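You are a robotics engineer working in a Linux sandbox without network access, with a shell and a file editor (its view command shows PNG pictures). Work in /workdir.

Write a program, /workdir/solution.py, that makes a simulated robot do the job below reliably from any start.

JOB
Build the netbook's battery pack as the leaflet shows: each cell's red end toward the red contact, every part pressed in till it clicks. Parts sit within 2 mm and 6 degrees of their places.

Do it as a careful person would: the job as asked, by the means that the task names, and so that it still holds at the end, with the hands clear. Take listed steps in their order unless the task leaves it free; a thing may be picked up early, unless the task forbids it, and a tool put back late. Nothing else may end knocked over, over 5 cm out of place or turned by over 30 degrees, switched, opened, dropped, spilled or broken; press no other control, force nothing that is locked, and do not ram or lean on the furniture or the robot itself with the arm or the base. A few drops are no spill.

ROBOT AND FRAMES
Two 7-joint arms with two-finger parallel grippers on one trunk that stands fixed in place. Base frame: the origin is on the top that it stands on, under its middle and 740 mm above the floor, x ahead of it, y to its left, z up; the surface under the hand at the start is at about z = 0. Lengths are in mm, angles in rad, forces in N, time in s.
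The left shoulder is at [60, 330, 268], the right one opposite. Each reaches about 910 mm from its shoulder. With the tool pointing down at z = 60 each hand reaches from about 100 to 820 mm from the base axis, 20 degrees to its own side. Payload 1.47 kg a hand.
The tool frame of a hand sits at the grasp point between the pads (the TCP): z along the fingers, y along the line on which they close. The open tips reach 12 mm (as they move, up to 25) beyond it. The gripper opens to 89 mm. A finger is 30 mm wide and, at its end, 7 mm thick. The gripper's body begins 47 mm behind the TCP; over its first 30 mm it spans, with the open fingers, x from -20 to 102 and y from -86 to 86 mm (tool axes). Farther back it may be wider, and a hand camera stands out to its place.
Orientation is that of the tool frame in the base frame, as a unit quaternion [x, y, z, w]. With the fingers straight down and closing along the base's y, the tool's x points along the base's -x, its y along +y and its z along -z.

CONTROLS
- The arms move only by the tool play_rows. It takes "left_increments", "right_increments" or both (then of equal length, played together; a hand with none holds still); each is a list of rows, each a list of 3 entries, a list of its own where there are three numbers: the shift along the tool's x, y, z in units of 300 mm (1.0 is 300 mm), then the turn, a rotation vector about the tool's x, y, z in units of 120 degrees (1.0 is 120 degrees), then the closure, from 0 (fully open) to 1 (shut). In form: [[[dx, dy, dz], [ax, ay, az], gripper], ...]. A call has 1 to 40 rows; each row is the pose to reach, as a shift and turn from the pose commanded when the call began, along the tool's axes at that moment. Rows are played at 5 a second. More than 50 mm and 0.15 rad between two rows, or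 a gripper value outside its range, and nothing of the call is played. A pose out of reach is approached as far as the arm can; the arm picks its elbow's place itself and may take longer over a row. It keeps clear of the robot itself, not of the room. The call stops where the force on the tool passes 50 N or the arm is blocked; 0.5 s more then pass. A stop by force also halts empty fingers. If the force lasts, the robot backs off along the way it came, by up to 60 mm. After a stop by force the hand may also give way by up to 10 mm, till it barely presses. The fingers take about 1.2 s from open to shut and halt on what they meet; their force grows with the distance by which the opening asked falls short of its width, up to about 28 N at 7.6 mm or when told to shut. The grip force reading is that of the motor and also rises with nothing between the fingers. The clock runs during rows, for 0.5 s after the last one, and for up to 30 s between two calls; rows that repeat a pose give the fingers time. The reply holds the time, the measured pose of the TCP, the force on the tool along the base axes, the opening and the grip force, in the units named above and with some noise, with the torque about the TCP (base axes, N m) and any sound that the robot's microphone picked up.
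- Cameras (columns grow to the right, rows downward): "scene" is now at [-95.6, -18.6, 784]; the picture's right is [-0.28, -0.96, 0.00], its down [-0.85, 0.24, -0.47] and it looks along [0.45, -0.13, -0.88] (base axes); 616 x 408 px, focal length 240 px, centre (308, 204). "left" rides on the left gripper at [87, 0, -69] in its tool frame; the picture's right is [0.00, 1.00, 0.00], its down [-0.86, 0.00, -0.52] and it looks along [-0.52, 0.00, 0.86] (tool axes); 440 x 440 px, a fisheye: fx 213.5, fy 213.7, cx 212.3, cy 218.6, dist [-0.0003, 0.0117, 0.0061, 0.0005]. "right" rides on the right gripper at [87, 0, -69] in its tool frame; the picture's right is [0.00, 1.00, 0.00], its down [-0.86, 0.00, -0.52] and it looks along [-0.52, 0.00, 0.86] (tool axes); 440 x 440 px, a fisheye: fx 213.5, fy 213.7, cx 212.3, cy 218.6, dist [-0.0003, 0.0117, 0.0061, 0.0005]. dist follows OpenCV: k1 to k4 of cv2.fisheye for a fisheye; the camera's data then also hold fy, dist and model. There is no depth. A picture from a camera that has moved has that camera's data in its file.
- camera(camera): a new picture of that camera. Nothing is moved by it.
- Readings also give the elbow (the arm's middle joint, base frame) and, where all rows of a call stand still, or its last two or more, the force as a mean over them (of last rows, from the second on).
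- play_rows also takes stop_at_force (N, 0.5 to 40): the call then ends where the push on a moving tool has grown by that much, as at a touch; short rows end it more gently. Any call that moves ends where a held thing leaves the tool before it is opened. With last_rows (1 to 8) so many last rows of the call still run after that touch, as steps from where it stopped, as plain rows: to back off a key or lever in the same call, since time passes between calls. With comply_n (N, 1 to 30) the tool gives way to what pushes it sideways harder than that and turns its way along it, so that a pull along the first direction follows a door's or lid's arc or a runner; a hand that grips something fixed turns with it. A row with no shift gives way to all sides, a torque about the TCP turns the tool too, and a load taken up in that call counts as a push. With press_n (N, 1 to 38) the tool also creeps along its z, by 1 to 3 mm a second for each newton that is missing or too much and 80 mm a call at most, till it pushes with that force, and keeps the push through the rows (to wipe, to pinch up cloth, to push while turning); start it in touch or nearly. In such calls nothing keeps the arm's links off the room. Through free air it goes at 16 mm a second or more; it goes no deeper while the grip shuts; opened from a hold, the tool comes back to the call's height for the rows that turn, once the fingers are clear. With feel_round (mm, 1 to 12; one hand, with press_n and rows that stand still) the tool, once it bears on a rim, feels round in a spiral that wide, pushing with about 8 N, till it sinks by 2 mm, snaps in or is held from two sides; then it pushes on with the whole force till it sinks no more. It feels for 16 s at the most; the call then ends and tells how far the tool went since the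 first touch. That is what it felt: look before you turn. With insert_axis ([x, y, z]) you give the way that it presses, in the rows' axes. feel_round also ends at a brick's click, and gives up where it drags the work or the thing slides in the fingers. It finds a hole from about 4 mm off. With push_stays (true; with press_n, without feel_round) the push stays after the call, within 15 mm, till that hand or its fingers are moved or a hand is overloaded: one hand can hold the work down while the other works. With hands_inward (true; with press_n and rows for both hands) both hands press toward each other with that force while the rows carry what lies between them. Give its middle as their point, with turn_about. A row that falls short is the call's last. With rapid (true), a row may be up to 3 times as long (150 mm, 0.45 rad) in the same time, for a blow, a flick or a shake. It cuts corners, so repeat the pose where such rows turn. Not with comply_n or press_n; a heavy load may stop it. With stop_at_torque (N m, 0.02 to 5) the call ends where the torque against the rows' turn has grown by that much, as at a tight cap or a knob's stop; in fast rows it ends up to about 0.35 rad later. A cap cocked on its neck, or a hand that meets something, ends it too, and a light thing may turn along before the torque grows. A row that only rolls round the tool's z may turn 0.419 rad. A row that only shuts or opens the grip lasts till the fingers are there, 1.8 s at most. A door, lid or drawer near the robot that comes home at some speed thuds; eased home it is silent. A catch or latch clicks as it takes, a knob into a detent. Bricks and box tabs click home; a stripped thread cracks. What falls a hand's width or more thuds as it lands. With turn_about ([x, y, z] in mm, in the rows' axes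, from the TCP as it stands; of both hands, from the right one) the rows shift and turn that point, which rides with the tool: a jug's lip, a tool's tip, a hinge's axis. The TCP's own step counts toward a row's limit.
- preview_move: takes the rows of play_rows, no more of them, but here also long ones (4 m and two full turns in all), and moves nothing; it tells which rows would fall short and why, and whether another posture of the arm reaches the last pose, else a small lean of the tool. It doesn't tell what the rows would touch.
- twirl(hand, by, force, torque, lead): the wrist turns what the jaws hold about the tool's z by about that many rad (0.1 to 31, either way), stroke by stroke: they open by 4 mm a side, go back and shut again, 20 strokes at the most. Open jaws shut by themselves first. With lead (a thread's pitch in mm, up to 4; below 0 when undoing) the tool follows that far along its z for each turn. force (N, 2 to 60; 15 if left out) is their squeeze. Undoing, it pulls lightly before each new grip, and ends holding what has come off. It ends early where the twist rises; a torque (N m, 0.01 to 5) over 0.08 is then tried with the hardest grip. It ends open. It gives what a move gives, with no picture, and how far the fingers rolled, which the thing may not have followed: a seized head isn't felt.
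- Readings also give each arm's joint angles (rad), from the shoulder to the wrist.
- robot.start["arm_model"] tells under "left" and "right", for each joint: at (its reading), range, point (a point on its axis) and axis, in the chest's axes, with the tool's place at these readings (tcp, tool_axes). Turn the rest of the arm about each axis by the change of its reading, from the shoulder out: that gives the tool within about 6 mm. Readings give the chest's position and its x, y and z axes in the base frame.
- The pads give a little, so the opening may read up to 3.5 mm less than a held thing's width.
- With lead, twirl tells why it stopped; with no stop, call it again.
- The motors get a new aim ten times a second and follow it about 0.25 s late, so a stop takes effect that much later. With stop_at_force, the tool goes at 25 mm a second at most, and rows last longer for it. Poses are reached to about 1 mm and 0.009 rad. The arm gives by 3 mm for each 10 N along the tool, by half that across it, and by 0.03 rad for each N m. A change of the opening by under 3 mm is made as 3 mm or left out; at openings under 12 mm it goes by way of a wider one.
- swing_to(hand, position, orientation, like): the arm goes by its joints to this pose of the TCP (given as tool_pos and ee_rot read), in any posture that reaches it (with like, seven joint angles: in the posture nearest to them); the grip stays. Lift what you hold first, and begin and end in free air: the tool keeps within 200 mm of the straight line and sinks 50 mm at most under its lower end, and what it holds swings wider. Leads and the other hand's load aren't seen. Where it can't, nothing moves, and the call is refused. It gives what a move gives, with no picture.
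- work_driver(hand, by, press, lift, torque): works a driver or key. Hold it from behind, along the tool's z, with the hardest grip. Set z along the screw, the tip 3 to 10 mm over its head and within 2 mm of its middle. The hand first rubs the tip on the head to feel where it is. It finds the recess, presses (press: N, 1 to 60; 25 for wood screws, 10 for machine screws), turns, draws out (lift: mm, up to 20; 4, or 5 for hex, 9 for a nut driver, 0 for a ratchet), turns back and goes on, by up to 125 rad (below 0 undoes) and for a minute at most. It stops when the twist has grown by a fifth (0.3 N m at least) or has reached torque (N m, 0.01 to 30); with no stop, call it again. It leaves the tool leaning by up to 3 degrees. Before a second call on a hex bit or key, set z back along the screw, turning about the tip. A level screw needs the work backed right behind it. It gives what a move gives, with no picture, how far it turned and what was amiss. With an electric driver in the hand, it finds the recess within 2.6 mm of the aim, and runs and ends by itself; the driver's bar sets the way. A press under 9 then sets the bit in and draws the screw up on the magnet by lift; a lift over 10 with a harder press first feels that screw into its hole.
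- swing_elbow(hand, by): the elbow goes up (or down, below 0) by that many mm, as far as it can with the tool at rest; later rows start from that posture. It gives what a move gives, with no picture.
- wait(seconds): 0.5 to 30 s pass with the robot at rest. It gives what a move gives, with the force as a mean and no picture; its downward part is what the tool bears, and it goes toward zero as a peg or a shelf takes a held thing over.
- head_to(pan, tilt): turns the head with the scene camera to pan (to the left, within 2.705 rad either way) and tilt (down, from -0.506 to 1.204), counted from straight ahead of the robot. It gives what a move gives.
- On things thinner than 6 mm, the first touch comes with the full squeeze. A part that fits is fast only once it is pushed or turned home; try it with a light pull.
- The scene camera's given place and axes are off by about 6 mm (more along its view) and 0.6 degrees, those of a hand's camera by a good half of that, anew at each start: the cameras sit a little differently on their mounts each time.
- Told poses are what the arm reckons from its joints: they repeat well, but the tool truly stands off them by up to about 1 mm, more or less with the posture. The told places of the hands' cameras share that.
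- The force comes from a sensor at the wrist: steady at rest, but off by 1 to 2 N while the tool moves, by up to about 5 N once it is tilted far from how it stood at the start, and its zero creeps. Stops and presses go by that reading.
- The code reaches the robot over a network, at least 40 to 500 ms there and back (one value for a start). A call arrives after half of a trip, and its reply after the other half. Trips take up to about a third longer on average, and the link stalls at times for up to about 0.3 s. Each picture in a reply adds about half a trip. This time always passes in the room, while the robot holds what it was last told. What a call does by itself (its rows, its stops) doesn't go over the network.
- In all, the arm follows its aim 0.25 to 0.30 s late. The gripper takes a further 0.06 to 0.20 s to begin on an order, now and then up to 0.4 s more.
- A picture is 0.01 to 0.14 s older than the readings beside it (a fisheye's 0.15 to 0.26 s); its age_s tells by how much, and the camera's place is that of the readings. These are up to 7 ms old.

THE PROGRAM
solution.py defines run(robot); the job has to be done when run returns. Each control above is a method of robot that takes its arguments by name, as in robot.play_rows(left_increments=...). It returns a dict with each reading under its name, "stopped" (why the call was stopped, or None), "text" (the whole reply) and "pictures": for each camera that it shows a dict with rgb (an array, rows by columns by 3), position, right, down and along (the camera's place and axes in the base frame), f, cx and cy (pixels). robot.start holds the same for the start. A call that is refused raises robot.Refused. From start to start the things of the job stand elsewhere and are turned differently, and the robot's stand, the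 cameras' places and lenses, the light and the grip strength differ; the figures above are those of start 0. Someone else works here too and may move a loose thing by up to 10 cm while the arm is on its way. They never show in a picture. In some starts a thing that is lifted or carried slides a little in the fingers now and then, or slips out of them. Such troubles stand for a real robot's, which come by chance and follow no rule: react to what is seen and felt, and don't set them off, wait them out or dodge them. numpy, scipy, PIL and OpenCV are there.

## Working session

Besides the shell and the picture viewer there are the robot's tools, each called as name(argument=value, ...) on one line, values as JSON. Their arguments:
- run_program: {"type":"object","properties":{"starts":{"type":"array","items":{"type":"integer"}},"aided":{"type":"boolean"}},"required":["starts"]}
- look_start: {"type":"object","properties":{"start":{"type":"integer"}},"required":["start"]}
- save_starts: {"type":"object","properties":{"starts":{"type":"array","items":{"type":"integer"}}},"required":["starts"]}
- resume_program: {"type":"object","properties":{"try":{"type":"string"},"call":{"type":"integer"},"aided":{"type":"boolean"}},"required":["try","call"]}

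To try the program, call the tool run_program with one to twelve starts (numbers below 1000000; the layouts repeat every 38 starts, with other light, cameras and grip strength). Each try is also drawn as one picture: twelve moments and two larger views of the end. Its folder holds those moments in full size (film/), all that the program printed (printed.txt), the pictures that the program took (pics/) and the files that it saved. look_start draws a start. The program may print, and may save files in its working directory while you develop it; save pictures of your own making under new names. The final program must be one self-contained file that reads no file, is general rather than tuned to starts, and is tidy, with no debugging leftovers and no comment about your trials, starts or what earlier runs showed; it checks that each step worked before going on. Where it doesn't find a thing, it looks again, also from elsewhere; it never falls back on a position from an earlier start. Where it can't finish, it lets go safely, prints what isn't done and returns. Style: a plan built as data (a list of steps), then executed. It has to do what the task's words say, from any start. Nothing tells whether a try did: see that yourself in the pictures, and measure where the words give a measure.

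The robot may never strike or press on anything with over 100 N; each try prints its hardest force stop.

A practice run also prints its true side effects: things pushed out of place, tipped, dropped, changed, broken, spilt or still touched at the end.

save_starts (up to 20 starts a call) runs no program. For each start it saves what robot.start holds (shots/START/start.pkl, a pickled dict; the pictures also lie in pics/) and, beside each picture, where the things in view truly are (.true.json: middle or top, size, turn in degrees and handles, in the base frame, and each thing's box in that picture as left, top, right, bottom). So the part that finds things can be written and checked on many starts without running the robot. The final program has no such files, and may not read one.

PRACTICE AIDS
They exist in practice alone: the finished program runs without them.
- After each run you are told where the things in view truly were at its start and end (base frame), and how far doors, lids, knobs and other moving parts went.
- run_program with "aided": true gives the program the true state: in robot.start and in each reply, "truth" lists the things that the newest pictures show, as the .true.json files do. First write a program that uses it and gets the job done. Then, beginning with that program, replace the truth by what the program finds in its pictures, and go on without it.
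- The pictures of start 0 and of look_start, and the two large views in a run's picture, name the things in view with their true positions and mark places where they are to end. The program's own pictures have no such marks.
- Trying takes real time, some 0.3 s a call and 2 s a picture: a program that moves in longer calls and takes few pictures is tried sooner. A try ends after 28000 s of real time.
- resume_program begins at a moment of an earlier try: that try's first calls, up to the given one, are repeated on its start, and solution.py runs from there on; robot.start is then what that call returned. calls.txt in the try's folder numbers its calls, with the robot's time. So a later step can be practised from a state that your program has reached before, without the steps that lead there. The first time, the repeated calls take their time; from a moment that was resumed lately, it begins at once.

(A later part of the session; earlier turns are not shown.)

```bash
cd /workdir; cat src/60_skills.py src/70_plan.py
```

```text
# ---------------------------------------------------------------------------- handling parts

UNSEEN = Kind('whatever lies about', (600, 1000, 80), 0, None, {})
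HOVER = 28.     # how far above its seat a part is measured
FIRM = 40.      # the hardest push on a part, in N


class Builder(Rig):
    """What the robot can do with the parts."""

    setbacks = 0        # with the part in question
    failed_grips = ()   # the tool's poses at which the fingers got no hold

    def whim(self, count):
        """Costs that grow with the setbacks and vary by chance, so that what has failed is not simply done again."""
        return self.dice.normal(size=count) * np.clip(self.setbacks - 1, 0, 6) / 2

    def find_bench(self):
        """Looks for the work board with the head's camera; tells whether it is found."""
        picture = self.robot.start['pictures']['scene']
        for pan in (0, 0.5, -0.5, None):
            board = find_board(picture)
            if board is not None:
                self.bench.board, self.bench.shell = board, board @ NEST_MIDDLE
                self.bench.leaflet = board @ pose((165, 0, 0)) @ np.diag([1, 1.4, 1, 1])     # it may stand to either side
                return True
            if pan is not None:
                self.call('head_to', pan=pan, tilt=1.1)
                picture = self.call('camera', camera='scene')['pictures']['scene']
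        return False

    def take_stock(self, kinds):
        """Looks over the whole bench for the loose parts, which are of these kinds, and measures the fixtures."""
        bench, shots = self.bench, []
        seated, last = [thing for thing in bench.things if thing.seated], {kind: bench.loose(kind) for kind in kinds}
        bench.things = [*seated, Thing(UNSEEN, bench.board)]
        for arm in self.arms[::-1]:
            self.park(arm)
        for arm in self.arms:
            shots += self.survey(arm, self.whim(3) * (1, 1, 0)) + ([] if seated else self.circle(arm))
            self.park(arm)
        if not seated:
            board, sure = calibrate(shots, bench.board)
            if sure < 0.35:
                raise Setback('the shell is not to be seen in its nest')
            bench.board, bench.shell, bench.leaflet = board, board @ NEST_MIDDLE, find_leaflet(shots, board)
        bench.things, found = seated, []
        for kind in (LID, CELL, CONNECTOR, LINK, RED, BLACK, CIRCUIT):
            if kind in kinds:
                found += find(kind, shots, bench, bench.region(place(bench.board), 520), bench.things, kinds.count(kind),
                              [thing.pose for thing in last[kind]])
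                bench.things = seated + [thing for sure, thing in found if sure > 0.3]    # faint ones mask no others
        bench.things = seated + [thing for _, thing in distinct(found, seated)]

    def locate(self, arm, thing, seats):
        """Looks at a loose part from close by and from two or more sides, following it if it has been moved."""
        bench, kind = self.bench, thing.kind
        self.park(self.other(arm), RAISED if arm.sign * thing.pose[1, 3] < -120 else PARKED)
        for _ in range(3):
            shots, found, spot, slant = [], [], place(thing.pose), self.whim(3)

            def liking(way):
                return (12 * abs(way[:, 2] - 0.87) + 4 * kind.thin * ramp(abs(way @ thing.pose[:3, 1]), 0.5, 0) + way @ slant
                        + sum(8 * ramp(way @ unit(place(s.camera) - spot), 0.6, 1) for s in shots))

            while len(shots) < 4 and not (found and found[0][0] > 0.42):
                shots.append(self.look(arm, corners(thing.box), liking, bench.boxes([thing]),
                                       (190, 230) if kind is LID else (135, 160, 200)))
                if len(shots) > 1:
                    found = find(kind, shots, bench, bench.region(spot, 120), [t for t in bench.things if t is not thing],
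                                 starts=[thing.pose], seats=[seat for seat in seats if norm(place(seat) - spot) < 70])
            if not found:
                break
            at = found[0][1].pose
            thing.pose = at if kind.mark or at[:3, 2] @ thing.pose[:3, 2] > 0 else at @ spin(Y, 180)
            if norm(place(at) - spot) < 20:
                return shots
        bench.things.remove(thing)
        raise Setback(f'the {kind.name} is no longer where it was')

    def find_top(self, arm, thing):
        """Tries to tell a contact's top from its foot, as upside down it does not click; it has to lie flat on the mat."""
        bench, sags = self.bench, []
        if abs(thing.pose[2, 1]) < 0.99 or abs(thing.pose[2, 3] - BOARD_TOP - 2.5) > 2:
            return False
        for lean in (0, 0.2, -0.2):
            shot = self.look(arm, corners(thing.box), lambda way: abs(way @ thing.pose[:3, ::2] - (lean, 0)) @ (8, 30),
                             bench.boxes([thing]), (95, 110, 125, 150))
            guess = thing.kind.guess(thing.pose, (1, 0.1, 1, 0.1, 1, 0.1))
            adjust([guess], [shot], bench.clutter([thing]), (2, 1))
            sags.append(sag(guess.pose, shot))
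            if abs(sum(sags)) > 0.16:
                thing.pose = thing.pose @ spin(Y, 180 * (sum(sags) < 0))
                return True
        return False

    def close_on(self, arm, thing, grip, at):
        """Slides the open fingers round the part, which is `at` that pose, and shuts them."""
        target = at @ grip.tool
        arm.settle(target @ pose(-(thing.kind.depth + 8) * Z))
        arm.slide(target, step=5, stop_at_force=4)
        short = place(inv(arm.pose) @ target)[2]
        if short < 2:
            arm.grip(0)
            if abs(arm.width + 1 - grip.width) < 3:
                arm.load, arm.held = thing, inv(arm.pose) @ at
                arm.held[1, 3] = 0
                return
            arm.grip(grip.width + 2 * grip.gap)
        self.failed_grips += (target,)
        arm.withdraw(35)
        raise Setback('the fingers ' + ('missed' if short < 2 else 'met something beside') + f' the {thing.kind.name}')

    def handier(self, thing):
        """The arms in the order of the ease with which they get at a loose part."""
        ways = ways_to_pick(thing, self.bench)
        targets = thing.pose @ np.reshape([way.tool for way in ways], (-1, 4, 4))
        costs = np.array([2 * way.cost for way in ways])

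        def effort(arm):
            obstacles = np.concatenate([self.bench.boxes(), self.other(arm).boxes()[:1]])
            best = next(self.openings(arm, targets, costs, 40, obstacles), [99])[0]
            return best + norm(place(thing.pose) - arm.shoulder) / 40

        return sorted(self.arms, key=effort)

    def sits(self, thing, step):
        """Whether a loose part is in the step's place, the right way round, and only has to be pressed."""
        ways = inv(self.bench.shell @ step.seat) @ thing.pose @ thing.kind.turns
        return (thing.kind is step.kind and (abs(place(ways[0])) < (4, 3.5, 5)).all()
                and np.einsum('nii->n', ways[:, :3, :3]).max() > 2.93)

    def choose(self, steps):
        """The loose part to deal with next: one that has gone astray, or else the one that is easiest to get at."""
        bench, kind = self.bench, steps[0].kind

        def rank(thing):
            return (not self.sits(thing, steps[0]), any(self.sits(thing, step) for step in steps),
                    not thing.doubtful, clearance(thing.box[None], bench.shell @ TRAY) > 1,
                    min([way.cost for way in ways_to_pick(thing, bench)], default=np.inf))

        if not bench.loose(kind):
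            raise Setback(f'no {kind.name} is to be seen')
        return min(bench.loose(kind), key=rank)

    def pick(self, arm, thing, shots):
        """Picks up a loose part, which these pictures show."""
        bench, kind, cover = self.bench, thing.kind, self.bench.clutter([thing])
        if kind.mark:
            thing.doubtful = kind is CIRCUIT and orient(kind, thing.pose, shots, cover)[1] < SURE
        else:
            thing.doubtful = not self.find_top(arm, thing)
        ways = ways_to_pick(thing, bench)
        if not ways:
            raise Setback(f'there is no room for the fingers at the {kind.name}')
        targets = thing.pose @ [way.tool for way in ways]
        costs = np.array([way.cost for way in ways]) + self.whim(len(ways))
        for failed in self.failed_grips:
            costs += 2.5 * (norm(place(targets - failed), axis=1) < 2) * (targets[:, :3, 2] @ failed[:3, 2] > 0.99)
        arm.grip(ways[costs.argmin()].width + 10)
        grip = ways[self.approach(arm, targets, 2 * costs, 40)]
        if abs(arm.asked - grip.width - 2 * grip.gap) > 1:
            arm.grip(grip.width + 2 * grip.gap)
        last, guess = self.shoot(arm), kind.guess(thing.pose, (0.7,) * 6)
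        adjust([guess], [*shots, last], cover, (2, 1, 1), [shot.wobble for shot in shots])
        in_view = last.sees(corners(thing.box), [*cover, bench.board @ pose(-3 * Z) @ BOARD]).mean() > 0.3
        if in_view and support(guess, [last], cover) < min(0.1, support(guess, shots, cover) - 0.4):
            raise Setback(f'the {kind.name} has been moved')
        rise = guess.pose[2, 3] - bench.ground(place(guess.pose)) - kind.size[1] / 2
        lies_flat = kind.thin and abs(guess.pose[2, 1]) > 0.99 and 0 < rise < 2.5     # and cannot be as high as it seems
        self.close_on(arm, thing, grip, pose(-rise * lies_flat * Z) @ guess.pose)
        bench.things.remove(thing)
        self.clicks = 0
        arm.slide(pose(45 * Z) @ arm.pose, step=8)

    def nudge(self, arm, thing):
        """Pushes a loose part aside with the shut fingers, to where they have more room to grip it."""
        pushes = list(ways_to_push(thing, self.bench))
        if not pushes:
            raise Setback(f'the fingers cannot get at the {thing.kind.name}')
        starts, shifts, costs = (np.array(column) for column in zip(*pushes))
        arm.grip(0)
        best = self.approach(arm, starts, costs + self.whim(len(costs)), 40)
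        arm.settle(pose(20 * Z) @ starts[best])
        arm.slide(starts[best], step=5, stop_at_force=4)
        arm.slide(pose(shifts[best]) @ arm.pose, step=4, stop_at_force=6)
        thing.pose = pose(place(arm.pose - starts[best]) * (0.8, 0.8, 0)) @ thing.pose
        arm.slide(pose(40 * Z - shifts[best] / 4) @ arm.pose, step=8)

    def gauge(self, arm, shots, play, bodies=()):
        """Measures how the part sits in the hand; the fingers fix it to within `play` between them."""
        kind, cover = arm.load.kind, self.bench.clutter()
        closing = abs(arm.held[1, :3]) > 0.7

        def fitted(shift, turn):
            slack = np.r_[np.where(closing, play, shift), np.where(closing, turn, 1)]
            slack[3] *= 0.1 if kind is CELL else 1
            guess = kind.guess(arm.pose @ arm.held, slack)
            adjust([guess], shots, cover, (8, 5, 3))
            adjust([guess, *bodies], shots, cover, (2, 1.5, 1, 1), [shot.wobble for shot in shots])
            return support(guess, shots, cover), offset(guess.prior, guess.pose)

        if_slid = fitted(4, 8)[0]
        sure, change = fitted(0.8, 2)       # unless it has clearly slid, it is very nearly where it was taken
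        if if_slid > sure + 0.05 or norm(change[:3]) > 2:
            sure, change = fitted(4, 8)
        if sure > 0.2 + ramp(norm(change[3:]), 0.2, 0.45) / 5:
            arm.held = inv(arm.pose) @ moved(arm.pose @ arm.held, change)
        part = arm.pose @ arm.held
        turned, sure = orient(kind, part, shots, ())
        if turned is not part and sure > SURE:
            arm.held = inv(arm.pose) @ turned
            raise Setback(f'the {kind.name} has to be turned round')

    def present(self, giver):
        """Holds the part out in such a way that the other hand can take it."""
        taker, bench, ours = self.other(giver), self.bench, inv(giver.held)
        theirs = min(takeovers(giver.load.kind, giver.grasp()), key=lambda grip: grip.cost).tool
        level = frame(-Z, -giver.sign * Y) @ inv(frame((ours + theirs)[:3, 2] + 0.3 * Y * ours[1, 2] + 0.01 * Y,
                                                       (ours - theirs)[:3, 2]))
        places = carry(bench.board, dots((-90, -10, 60), (-190, 0, 190), (80, 130, 190)))
        parts = np.array([pose(at) @ spin(Z, yaw) @ level for at in places for yaw in range(-90, 91, 30)])
        takings = parts[:, None] @ [theirs, theirs @ spin(Z, 180)]
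        costs = (place(parts)[:, 2] / 100 + (abs(place(inv(bench.shell) @ parts))[:, :2] < (60, 150)).all(1)
                 + norm(place(parts - giver.pose), axis=1) / 120 + 2 * self.whim(len(parts))
                 + taker.postures(takings.reshape(-1, 4, 4))[1].reshape(len(parts), -1).min(1))
        obstacles = self.obstacles(giver)
        for _, index, joints in self.reachable(giver, parts @ ours, costs, giver.hand(), obstacles, 20):
            around = np.array([*bench.boxes(), *giver.body(joints, giver.hand()), STRAYS])
            ways = self.openings(taker, takings[index], np.zeros(2), 30, around)
            if (any(self.room(taker, way, PALM, around) > 15 and self.route(taker, way, around) for _, _, way in ways)
                    and self.travel(giver, joints, parts[index] @ ours, obstacles)):
                return
        raise Setback('the hands find no place to meet')

    def inspect(self, arm):
        """Shows the protection board's free face to the other hand's camera, to see at which end its plug is."""
        watcher, thing = self.other(arm), arm.load
        self.park(watcher)
        turns = spin(Z, range(-30, 31, 30))[:, None] @ frame(X, (0, -arm.sign, -0.3)) @ spin(Z, range(0, 360, 90))
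        places = carry(self.bench.board, dots((-90, -10), (-100, 0, 100), (130, 170)))
        targets = (pose(places)[:, None] @ turns.reshape(-1, 4, 4)).reshape(-1, 4, 4)
        if not self.go(arm, targets, self.whim(len(targets))):
            raise Setback(f'the {arm.side} hand finds no place to show the {thing.kind.name}')
        part = arm.pose @ arm.held
        face = part[:3, 1] * np.sign(arm.held[2, 1])
        shot = self.look(watcher, corners(part @ thing.kind.box), lambda way: -12 * way @ face,
                         np.concatenate([self.bench.boxes(), arm.boxes()[:-1]]), (135, 160, 200))
        guess = thing.kind.guess(part, (1,) * 6)
        adjust([guess], [shot], (), (3, 2, 1))
        part, sure = orient(thing.kind, guess.pose, [shot], ())
        if sure < SURE:
            raise Setback(f'the plug of the {thing.kind.name} is not to be seen')
        arm.held, thing.doubtful = inv(arm.pose) @ part, False

    def hand_over(self, giver):
        """Lets the other hand take the part by its upper edge."""
        taker, thing = self.other(giver), giver.load
        self.park(taker)
        taker.grip(35)
        self.present(giver)
        ways = takeovers(thing.kind, giver.grasp())
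        targets = giver.pose @ giver.held @ [way.tool for way in ways]
        self.approach(taker, targets, np.array([2 * way.cost for way in ways]), 30)
        shots = [self.shoot(giver), self.shoot(taker)]
        shots[1].wobble.slack = (1.2, 1.2, 1.2, 0.2, 0.2, 0.2)      # the arms agree less well in such postures
        self.gauge(giver, shots, 0.3)
        part = giver.pose @ giver.held
        grip = min(takeovers(thing.kind, giver.grasp()),
                   key=lambda way: way.cost + 9 * norm(offset(taker.pose, part @ way.tool)[3:]))
        taker.grip(grip.width + 2 * grip.gap)
        self.close_on(taker, thing, grip, part)
        giver.release(5)
        giver.withdraw(40)

    def lay_down(self, arm):
        """Puts the part down on a free spot of the work board, and lets go of it."""
        bench, kind, ours = self.bench, arm.load.kind, inv(arm.held)
        self.park(self.other(arm))
        rest = resting_pose(kind, arm.grasp())
        parts = np.array([bench.board @ pose(spot) @ spin(Z, yaw) @ rest for yaw in range(0, 360, 45)
                          for spot in dots(range(-110, 111, 20), range(-340, 341, 20), [BOARD_TOP])])
        room = clearance((parts @ kind.box)[:, None], bench.clutter(), 45)
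        room = np.minimum(room, 4 * clearance(parts[:, None] @ ours @ gripper(arm.width + 10), bench.boxes()[2:]))
        reach = norm(place(parts)[:, :2] - arm.shoulder[:2], axis=1)
        costs = np.where(room > 5, (45 - room) / 3 + abs(reach - 380) / 15 + self.whim(len(room)), np.inf)
        part = parts[self.approach(arm, parts @ ours, costs, 45)]
        arm.slide(pose(-2 * Z) @ part @ ours, step=5, stop_at_force=3)
        thing = arm.release(4)
        thing.pose, thing.doubtful = part, True
        bench.things.append(thing)
        arm.withdraw(45)

    def can_seat(self, arm, step):
        """Whether the part is held from above and by its faces, and the fingers let it go deep enough."""
        seat = self.bench.shell @ step.seat
        targets, lifts = self.placings(arm, seat)
        return targets[0, 2, 2] < -0.94 and abs(targets[0, :3, 1] @ seat[:3, 1]) > 0.9 and lifts.min() <= step.drop

    def can_pass(self, arm):
        with suppress(Setback):
            return arm.load.kind.thin and takeovers(arm.load.kind, arm.grasp())

    def back_off(self):
        """Lifts the hands that are down among the parts."""
        for arm in self.arms:
            if arm.pose[2, 3] < 75:
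                arm.slide(pose(30 * Z) @ arm.pose, step=8, stop_at_force=8)

    def placings(self, arm, seat):
        """The tool's poses that put the held part into its seat, and how far above each the fingers are stopped."""
        targets = seat @ arm.load.kind.turns @ inv(arm.held)
        targets = targets[targets[:, 2, 2] < targets[:, 2, 2].min() + 0.01]
        lifts = np.arange(0, HOVER, 0.5)
        fingers = pose(np.outer(lifts, Z))[:, None, None] @ targets[:, None] @ gripper(arm.load.kind.size[1] + 3)[:4]
        return targets, lifts[(clearance(fingers, self.bench.clutter(), 1) > 0.2).argmax(0)]

    def insert(self, arm, step):
        """Lowers the part into its place in the shell, while the other hand's camera watches, and lets go of it."""
        bench, watcher, kind = self.bench, self.other(arm), step.kind
        self.park(watcher)
        seat = bench.shell @ step.seat
        targets, lifts = self.placings(arm, seat)
        self.approach(arm, targets, lifts, HOVER)
        lower = arm.boxes()[5:]
        points = corners(arm.pose @ arm.held @ kind.box)
        side = seat[:3, 1] * (1, 1, 0)
        view = self.look(watcher, points, lambda way: 12 * abs(way[:, 2] - 0.62) + 12 * (0.8 - (
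            way @ side if kind is CIRCUIT else abs(way @ side))), np.concatenate([bench.boxes(), arm.boxes()[:-1]]),
                         (200, 240) if kind is LID else (135, 160, 200), pose(-HOVER * Z) @ lower)
        for _ in range(3):
            shell = Guess(bench.shell, (0.3, 0.3, 0.01, 0.01, 0.01, 0.1), {'grey': tops([*TRAY, *inv(NEST_MIDDLE) @ NEST])})
            self.gauge(arm, [self.shoot(arm), view], 0.7, [shell])
            seat = shell.pose @ step.seat
            targets, lifts = self.placings(arm, seat)
            best = (inv(arm.pose) @ targets)[:, 0, 0].argmax()
            target, lift = targets[best], lifts[best]
            deep = target[2, 3] + max(lift, 1) + 2
            arm.settle(pose((HOVER - 6) * Z) @ target)
            arm.settle(pose(step.entry * Z) @ target)
            arm.slide(pose((lift - 0.5) * Z) @ target, step=3, stop_at_force=7)
            if arm.pose[2, 3] > deep:
                arm.slide(arm.pose, press_n=5, feel_round=3.5)
            if arm.pose[2, 3] < deep:
                thing = arm.release(3)
                thing.pose = seat
                bench.things.append(thing)
                return thing
            arm.slide(pose((HOVER + place(target - arm.pose)[2]) * Z) @ arm.pose, step=8)
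            view = self.shoot(watcher)
        raise Setback(f'the {kind.name} does not go into its place')

    def push(self, arm, target):
        """Pushes down on the target, harder and harder till there is a click; gives how far beyond it the tool got."""
        arm.settle(pose(7 * Z) @ target)
        free, strain = arm.force, np.zeros(3)
        arm.slide(pose(-1.5 * Z) @ target, step=3, stop_at_force=3)
        for _ in range(30):
            left, load = place(target - arm.pose), arm.force - free
            if self.clicks or left[2] > 3 or load[2] > (FIRM if left[2] > -3.5 else FIRM / 3):
                break
            further = np.r_[left[:2] + load[:2] / 6, -1.5]
            strain += further
            arm.slide(pose(place(arm.pose - target) + further) @ target)
        arm.slide(pose(35 * Z - strain) @ arm.pose, step=12)
        return left[2]

    def press(self, arm, thing, step, again=False):
        """Presses a part home with the shut finger tips. One that is pressed `again` may have clicked before."""
        kind, seat = thing.kind, thing.pose
        spot = carry(seat, np.array([*step.push, kind.size[2] / 2]))
        targets = frame(np.outer((1, -1), seat[:3, 0]), -Z, spot + tip(0) * Z)
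        if again:
            self.approach(arm, targets, np.zeros(2), 30)
        target = targets[(inv(arm.pose) @ targets)[:, 0, 0].argmax()]
        arm.slide(pose((place(target - arm.pose)[2] + 12) * Z) @ arm.pose, step=5)
        if self.clicks:
            arm.withdraw(25)
        else:
            arm.grip(0)
            home = -1.5 < self.push(arm, target) < 3
            if not (self.clicks or home and again and kind.mark):
                if home and not kind.mark:
                    thing.pose = seat @ spin(Y, 180)      # a contact that is home without a click is upside down
                raise Setback(f'the {kind.name} did not click')
        thing.seated, self.clicks, self.setbacks = True, 0, 0
# ---------------------------------------------------------------------------------- the plan

@dataclass(eq=False)
class Step:
    """One part to be fitted."""
    name: str
    kind: Kind
    seat: np.ndarray        # its pose in the shell's frame
    entry: float = 12.      # how far above the seat it still touches nothing
    drop: float = 7.        # how far above the seat it may be let go
    push: tuple = (0, 0)    # where on its top it is pressed


PLAN = [
    Step('protection board', CIRCUIT, frame(-Y, Z, (-22.35, 25.1, 23.5))),
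    Step('blade connector', CONNECTOR, frame(-Y, Z, (-22.35, -72.1, 23.5))),
    Step('black contact', BLACK, frame(X, Z, (5.55, 107.3, 23.5)), entry=22, drop=8, push=(0, -5.5)),
    Step('red contact', RED, frame(X, Z, (5.55, -107.3, 23.5)), entry=22, drop=8, push=(0, 5.5)),
    *(Step(f'{side} link', LINK, frame(X, Z, (5.5, y, 23.5))) for side, y in (('left', 35.6), ('right', -35.6))),
    *(Step(f'{side} {row} cell', CELL, frame(-Y, Z, (x, y, 23)), entry=22, drop=16)
      for row, x in (('back', 16.3), ('front', -5)) for side, y in (('left', 71.3), ('middle', -0.2), ('right', -71.7))),
    Step('lid', LID, frame(-Y, Z, (0, 0, 30)), entry=15),
]


def fetch(builder, steps, failures):
    """Gets hold of a part for the first of the steps; tells whether it lay in its place and is now pressed in instead."""
    step, bench = steps[0], builder.bench
    seats, loose = [bench.shell @ s.seat for s in steps if s.kind is step.kind], bench.loose(step.kind)
    if not loose or failures and len(loose) < len(seats) or failures % 4 == 3:
        builder.take_stock([s.kind for s in steps])
    thing = builder.choose(steps)
    arm = builder.handier(thing)[failures // 2 % 2]
    shots = builder.locate(arm, thing, seats)
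    if builder.sits(thing, step):
        thing.pose = bench.shell @ step.seat
        builder.press(arm, thing, step, again=True)
    elif any(builder.sits(thing, later) for later in steps):
        raise Setback(f'the {step.kind.name} has fallen into the place of a later one')
    elif failures % 5 == 4 or not ways_to_pick(thing, bench):
        builder.nudge(arm, thing)
    else:
        builder.pick(arm, thing, shots)
    return thing.seated


def advance(builder, steps, failures):
    """Does what comes next for the first of the steps; tells whether its part is then pressed in."""
    step, arm = steps[0], next((arm for arm in builder.arms if arm.load), None)
    if not arm:
        return fetch(builder, steps, failures)
    if failures < 3 and not arm.load.doubtful and builder.can_seat(arm, step):
        builder.press(arm, builder.insert(arm, step), step)
        return True
    if failures < 3 and not arm.load.doubtful and builder.can_pass(arm):
        builder.hand_over(arm)
    elif failures < 3 and step.kind is CIRCUIT and abs(arm.held[2, 1]) > 0.5 and builder.can_pass(arm):
        builder.inspect(arm)
    else:
        builder.lay_down(arm)
    return False


def carry_out(builder, steps):
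    """Does the first of the steps, trying again after setbacks; tells whether it is done."""
    failures = 0    # in a row
    for _ in range(30):
        try:
            if advance(builder, steps, failures):
                return True
            failures = 0
        except Setback as setback:
            print(f'{steps[0].name}: {setback}')
            failures, builder.setbacks = failures + 1, builder.setbacks + 1
            with suppress(Setback):
                builder.back_off()
                for arm in builder.arms if failures > 1 else ():
                    builder.park(arm)
    return False


def run(robot):
    builder, steps = Builder(robot), list(PLAN)
    if not builder.find_bench():
        print('nothing is done: the work board is not to be seen')
        return
    while steps and carry_out(builder, steps):
        print(f'{steps.pop(0).name}: pressed in')
    for arm in builder.arms:
        with suppress(Setback):
            if arm.load:
                builder.lay_down(arm)
        with suppress(Setback):
            builder.park(arm)
    if steps:
        print('not done:', ', '.join(step.name for step in steps))
```

```bash
cd /workdir; cat src/10_geometry.py src/20_things.py
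```

```text
"""Builds the netbook's battery pack.

Poses are 4x4 matrices in the robot's base frame, in mm. A box is the matrix that maps the cube
[-1, 1]^3 onto it, so that it can be carried along by a pose like any other frame.
"""
import itertools
from contextlib import suppress
from dataclasses import dataclass
from functools import cache, partial

import cv2
import numpy as np
from numpy import radians
from numpy.linalg import inv, norm
from scipy import ndimage
from scipy.spatial import ConvexHull
from scipy.spatial.transform import Rotation

X, Y, Z = np.eye(3)


class Setback(Exception):
    """Something did not go as planned; the step may be tried again."""


class Refusal(Setback):
    """The robot has refused a call."""


# ---------------------------------------------------------------------------------- geometry

def pose(shift=(0, 0, 0), turn=(0, 0, 0)):
    """Poses from shifts and rotation vectors."""
    shift, turn = np.broadcast_arrays(np.asarray(shift, float), np.asarray(turn, float))
    out = np.tile(np.eye(4), shift.shape[:-1] + (1, 1))
    out[..., :3, :3] = Rotation.from_rotvec(turn.reshape(-1, 3).copy()).as_matrix().reshape(shift.shape + (3,))
    out[..., :3, 3] = shift
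    return out


def spin(axis, degrees):
    return pose(turn=np.multiply.outer(radians(degrees), axis))


def frame(x, z, at=(0, 0, 0)):
    """Poses whose z axis lies along z, and whose x axis lies as near to x as it can."""
    x, z, at = np.broadcast_arrays(x, unit(z), at)
    y = unit(np.cross(z, x))
    out = pose(at)
    out[..., :3, :3] = np.stack([np.cross(y, z), y, z], -1)
    return out


def unit(v):
    return v / np.maximum(norm(v, axis=-1, keepdims=True), 1e-9)


def place(T):
    return T[..., :3, 3]


def carry(T, points):
    return points @ T[:3, :3].T + T[:3, 3]


def turn_of(T):
    return Rotation.from_matrix(T[:3, :3]).as_rotvec()


def offset(a, b):
    """The shift and the turn, along the base's axes, that take pose a to pose b."""
    return np.r_[place(b) - place(a), turn_of(b @ inv(a))]


def moved(T, by):
    """Pose T after such a shift and turn."""
    return pose(place(T) + by[:3], by[3:]) @ pose(-place(T)) @ T


def box(x0, x1, y0, y1, z0, z1):
    out = np.diag([abs(x1 - x0) / 2, abs(y1 - y0) / 2, abs(z1 - z0) / 2, 1])
    out[:3, 3] = (x0 + x1) / 2, (y0 + y1) / 2, (z0 + z1) / 2
    return out


def block(size, at=(0, 0, 0)):
    return pose(at) @ np.diag([*np.divide(size, 2), 1])


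def corners(b):
    return carry(b, np.array(list(itertools.product((-1., 1.), repeat=3))))


def bottom(b):
    return b[..., 2, 3] - abs(b[..., 2, :3]).sum(-1)


def top(b):
    return b[..., 2, 3] + abs(b[..., 2, :3]).sum(-1)


def clearance(a, b, enough=20.):
    """The least gap between the boxes a (..., n) and b (..., m), counted up to `enough`."""
    size_a, size_b = norm(a[..., :3, :3], axis=-2), norm(b[..., :3, :3], axis=-2)
    axes_b = b[..., :3, :3] / size_b[..., None, :]
    apart = place(a)[..., :, None, :] - place(b)[..., None, :, :]
    local = np.einsum('...nmi,...mij->...nmj', apart, axes_b)
    gap = norm(np.maximum(abs(local) - size_b[..., None, :, :], 0), axis=-1) - norm(size_a, axis=-1)[..., None]
    close = np.nonzero(gap < enough)
    ea, eb = (np.broadcast_to(e, gap.shape + (3, 3))[close].swapaxes(1, 2)
              for e in (a[..., :, None, :3, :3], b[..., None, :, :3, :3]))
    ways = unit(np.concatenate([ea, eb, np.cross(ea[:, :, None], eb[:, None]).reshape(-1, 9, 3)], 1))
    spans = abs(ways @ np.concatenate([ea, eb], 1).swapaxes(1, 2)).sum(-1)
    splits = abs(ways @ apart[close][..., None])[..., 0] - spans
    gap[close] = np.where(spans > 1e-3, splits, -np.inf).max(-1)
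    return gap.min((-1, -2), initial=enough)


def crosses(starts, ends, boxes):
    """Which of the line segments pass through one of the boxes."""
    into = inv(boxes)
    a, b = (np.einsum('mij,...j->...mi', into[:, :3, :3], p) + into[:, :3, 3] for p in (starts, ends))
    way = np.where(abs(b - a) < 1e-9, 1e-9, b - a)
    low, high = (-1 - a) / way, (1 - a) / way
    enter, leave = np.minimum(low, high).max(-1), np.maximum(low, high).min(-1)
    return ((enter < leave) & (leave > 0) & (enter < 1)).any(-1)


def ramp(value, low, high):
    return np.clip((value - low) / (high - low), 0, 1)
# ------------------------------------------------------------------------------------ things

def dots(xs, ys, zs):
    return np.array(list(itertools.product(xs, ys, zs)), float)


def rod(length, radius):
    return np.array([carry(spin(X, a), np.array([s * length / 2, radius, 0])) for a in range(0, 360, 15) for s in (1, -1)])


@dataclass(eq=False)
class Mark:
    """What tells a part from itself turned by one of the `flips`: points that have a colour, and others that lack it."""
    flips: np.ndarray
    colour: str
    points: np.ndarray
    screen: tuple = ()      # boxes of the part that can hide the points
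    foil: np.ndarray = None


@dataclass(eq=False)
class Kind:
    """A kind of part. Its x axis runs along it, y goes through its faces, and z is up once it is seated."""
    name: str
    size: tuple
    depth: float            # how far below its top the finger tips hold it for seating
    turns: np.ndarray       # the turns that leave it as it is
    shape: dict             # its colours, each with the corners of the convex pieces that have it
    blind: tuple = ()       # boxes that hide those pieces from the sides where they have another colour
    mark: Mark = None

    @property
    def box(self):
        return block(self.size)

    @property
    def thin(self):
        return self.size[1] < 10

    def guess(self, at, slack):
        return Guess(at, slack, self.shape, self.blind)


def contact(colour, depth):
    strips = [corners(box(-17.5, 17.5, s * 2.1, s * 2.15, -4.5, 4.5)) for s in (1, -1)]
    return Kind(f'{colour} contact', (41, 5, 19), depth, spin(Z, [0, 180]),
                {colour: [corners(block((41, 4.2, 19)))], 'grey': strips}, [block((40, 3.8, 18))])


BLACK, RED, LINK = contact('black', 5.5), contact('red', 5.5), contact('yellow', 7)
CIRCUIT = Kind('protection board', (110, 7, 19), 8, spin(Z, [0]),
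               {'circuit': [corners(box(-55, 55, 3.4, 3.5, -9.5, 9.5))],
                'lacquer': [corners(box(-55, 55, 0.5, 3.1, -9.5, 9.5))],
                'white': [corners(box(36, 52, -3.5, 0.5, -2, 9))]},
               [box(-70, 70, 3.2, 3.3, -25, 10.5)],
               Mark(spin(np.array([Z, X, Y]), 180), 'light', dots((40, 44, 48), (-3.6,), (1, 3.5, 6)),
                    [box(-55, 55, 0.6, 3.5, -30, 30), box(34, 54, -3.5, 0.3, -3, 11)],
                    np.r_[dots((27, 30), (0.4,), (-3, 0, 3)), dots((40, 44, 48), (0.4,), (-5, -6.5))]))
CONNECTOR = Kind('blade connector', (34, 7, 19), 7, spin(Z, [0, 180]), {'blue': [corners(block((34, 7, 19)))]}, (),
                 Mark(spin(Y, [180]), 'blue', dots(range(-12, 13), (-3.5, 3.5), (-4, -7)), [block((34, 6, 19))]))
CELL = Kind('cell', (65, 18, 18), 12, spin(X, np.arange(0, 360, 15)), {'cell': [rod(65, 9)]},
            [box(s * 32.6, s * 32.7, -15, 15, -15, 15) for s in (1, -1)],
            Mark(spin(Z, [180]), 'red', dots((24, 26, 28), (0,), (0,))))
LID = Kind('lid', (232, 58, 14), 10, spin(Z, [0]),
           {'grey': [corners(box(-116, 116, -29, 29, 6.9, 7))], 'black': [corners(box(-100, 100, -22, 22, 6.9, 7))]}, (),
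           Mark(spin(Z, [180]), 'grey', dots(range(68, 95, 2), (-8, -3, 2, 7), (7,))))


@dataclass(eq=False)
class Thing:
    kind: Kind
    pose: np.ndarray
    seated: bool = False
    doubtful: bool = False      # it is not known for certain how it lies

    @property
    def box(self):
        return self.pose @ self.kind.box

    @property
    def solid(self):
        """The box into which no other thing can reach; the lid is hollow."""
        return self.box @ box(-1, 1, -1, 1, 0.7 if self.kind is LID else -1, 1)


# The fixtures and the furniture, in the frame of the work board: on the table, under the board's middle.
BOARD_TOP = 12.
BOARD = box(-150, 150, -380, 380, 0, BOARD_TOP)
NEST_MIDDLE = pose((-10, 0, 0))
NEST = NEST_MIDDLE @ np.array([box(s * 30, s * 37.7, -45.1, 45.1, 12, 20) for s in (1, -1)]
                              + [box(-22.1, 22.1, s * 117, s * 124.7, 12, 20) for s in (1, -1)])
HOLDERS = np.array([block((47.4, 12.8, 9), (75, y, 16.5)) for y in (170, 220, 270, 320)]
                   + [block((14.4, 117.4, 8.6), (-15, 245, 16.3)), block((14.4, 41.4, 8.6), (-85, 245, 16.3))])
CRADLES = np.array([block((20.6, 51.4, 8), (x, y, 16)) for x in (85, 10, -65) for y in (-195, -299.5)])
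ROOM = np.array([box(-900, 900, -1500, 1500, -100, 0), BOARD,
                 box(380, 500, -1500, 1500, 0, 1500), box(-900, 900, 628, 700, 0, 1500),  # the walls
                 box(-900, 900, -900, -630, 0, 280)])                                  # the next bench
LEAF = spin(Y, 20) @ box(0, 0.1, -210, 210, 0, 282)     # the leaflet's face, from the middle of its foot
LEAFLET = np.array([pose((93, 0, 0)) @ spin(Z, turn) @ pose((-93, 0, 0)) @ spin(Y, 20) @ box(-3, 3, -215, 215, 0, 285)
                    for turn in (0, 180)])
POLE = np.array([box(-100, 80, -35, 35, 0, 125), box(-130, 0, -30, 30, 0, 900)])
FEET = np.array([pose((60, y, 0)) @ spin(Z, turn) @ box(-radius, radius, -0.41 * radius, 0.41 * radius, 0, height)
                 for y in (330, -330) for radius, height in ((62, 10), (50, 160))      # the round bases of the arms
                 for turn in (0, 45, 90, 135)])
STRAYS = box(-900, 900, -900, 900, 0, 32)     # where a thing may lie that someone has moved
TRAY = np.array([box(-29.2, 29.2, -116, 116, 12, 23)]       # the shell from outside, in its own frame
                + [box(-25, 25, s * 110.5, s * 113.7, 12, 33.2) for s in (1, -1)])
SHELL = np.array([box(x0, x1, -116, 116, 12, z1) for x0, x1, z1 in  # its floor and walls
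                  ((-29.2, 29.2, 14), (-29.2, -14.2, 23), (4.6, 6.9, 23), (25.8, 29.2, 23))] + [*TRAY[1:]])


def tops(boxes):
    """The top faces of upright boxes, as thin convex pieces."""
    return [corners(b @ box(-1, 1, -1, 1, 0.98, 1)) for b in boxes]


class Bench:
    """What is known of the scene."""

    def __init__(self):
        self.board = self.shell = self.leaflet = None
        self.things = []

    def furniture(self, brush=0.):
        """The table, the work board, and what stands round them; the leaflet is set back by `brush`."""
        return np.array([*self.board @ ROOM, *self.leaflet @ pose(brush * X) @ LEAFLET, *POLE, *FEET])

    def clutter(self, but=()):
        """Everything that stands on the table or the work board."""
        loose = [t.box for t in self.things if t not in but]
        return np.array([*self.board @ np.concatenate([HOLDERS, CRADLES, NEST]), *self.shell @ SHELL, *loose])

    def boxes(self, but=(), brush=0.):
        return np.concatenate([self.furniture(brush), self.clutter(but)])

    def loose(self, kind):
        return [thing for thing in self.things if thing.kind is kind and not thing.seated]

    def ground(self, points, things=()):
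        """The height of what is under the points: one of the things, the shell, the work board or the table."""
        return np.max([top(b) * (abs(carry(inv(b), points * (1, 1, 0) + b[2, 3] * Z)) < 1).all(-1)
                       for b in (self.board @ BOARD, self.shell @ TRAY[0], *(thing.box for thing in things))], 0)

    def region(self, middle, reach):
        """The part of the table round a point in which things can lie: (x0, x1, y0, y1)."""
        x, y = middle[:2]
        return max(x - reach, 20), min(x + reach, self.board[0, 3] + 350), y - reach, y + reach
```

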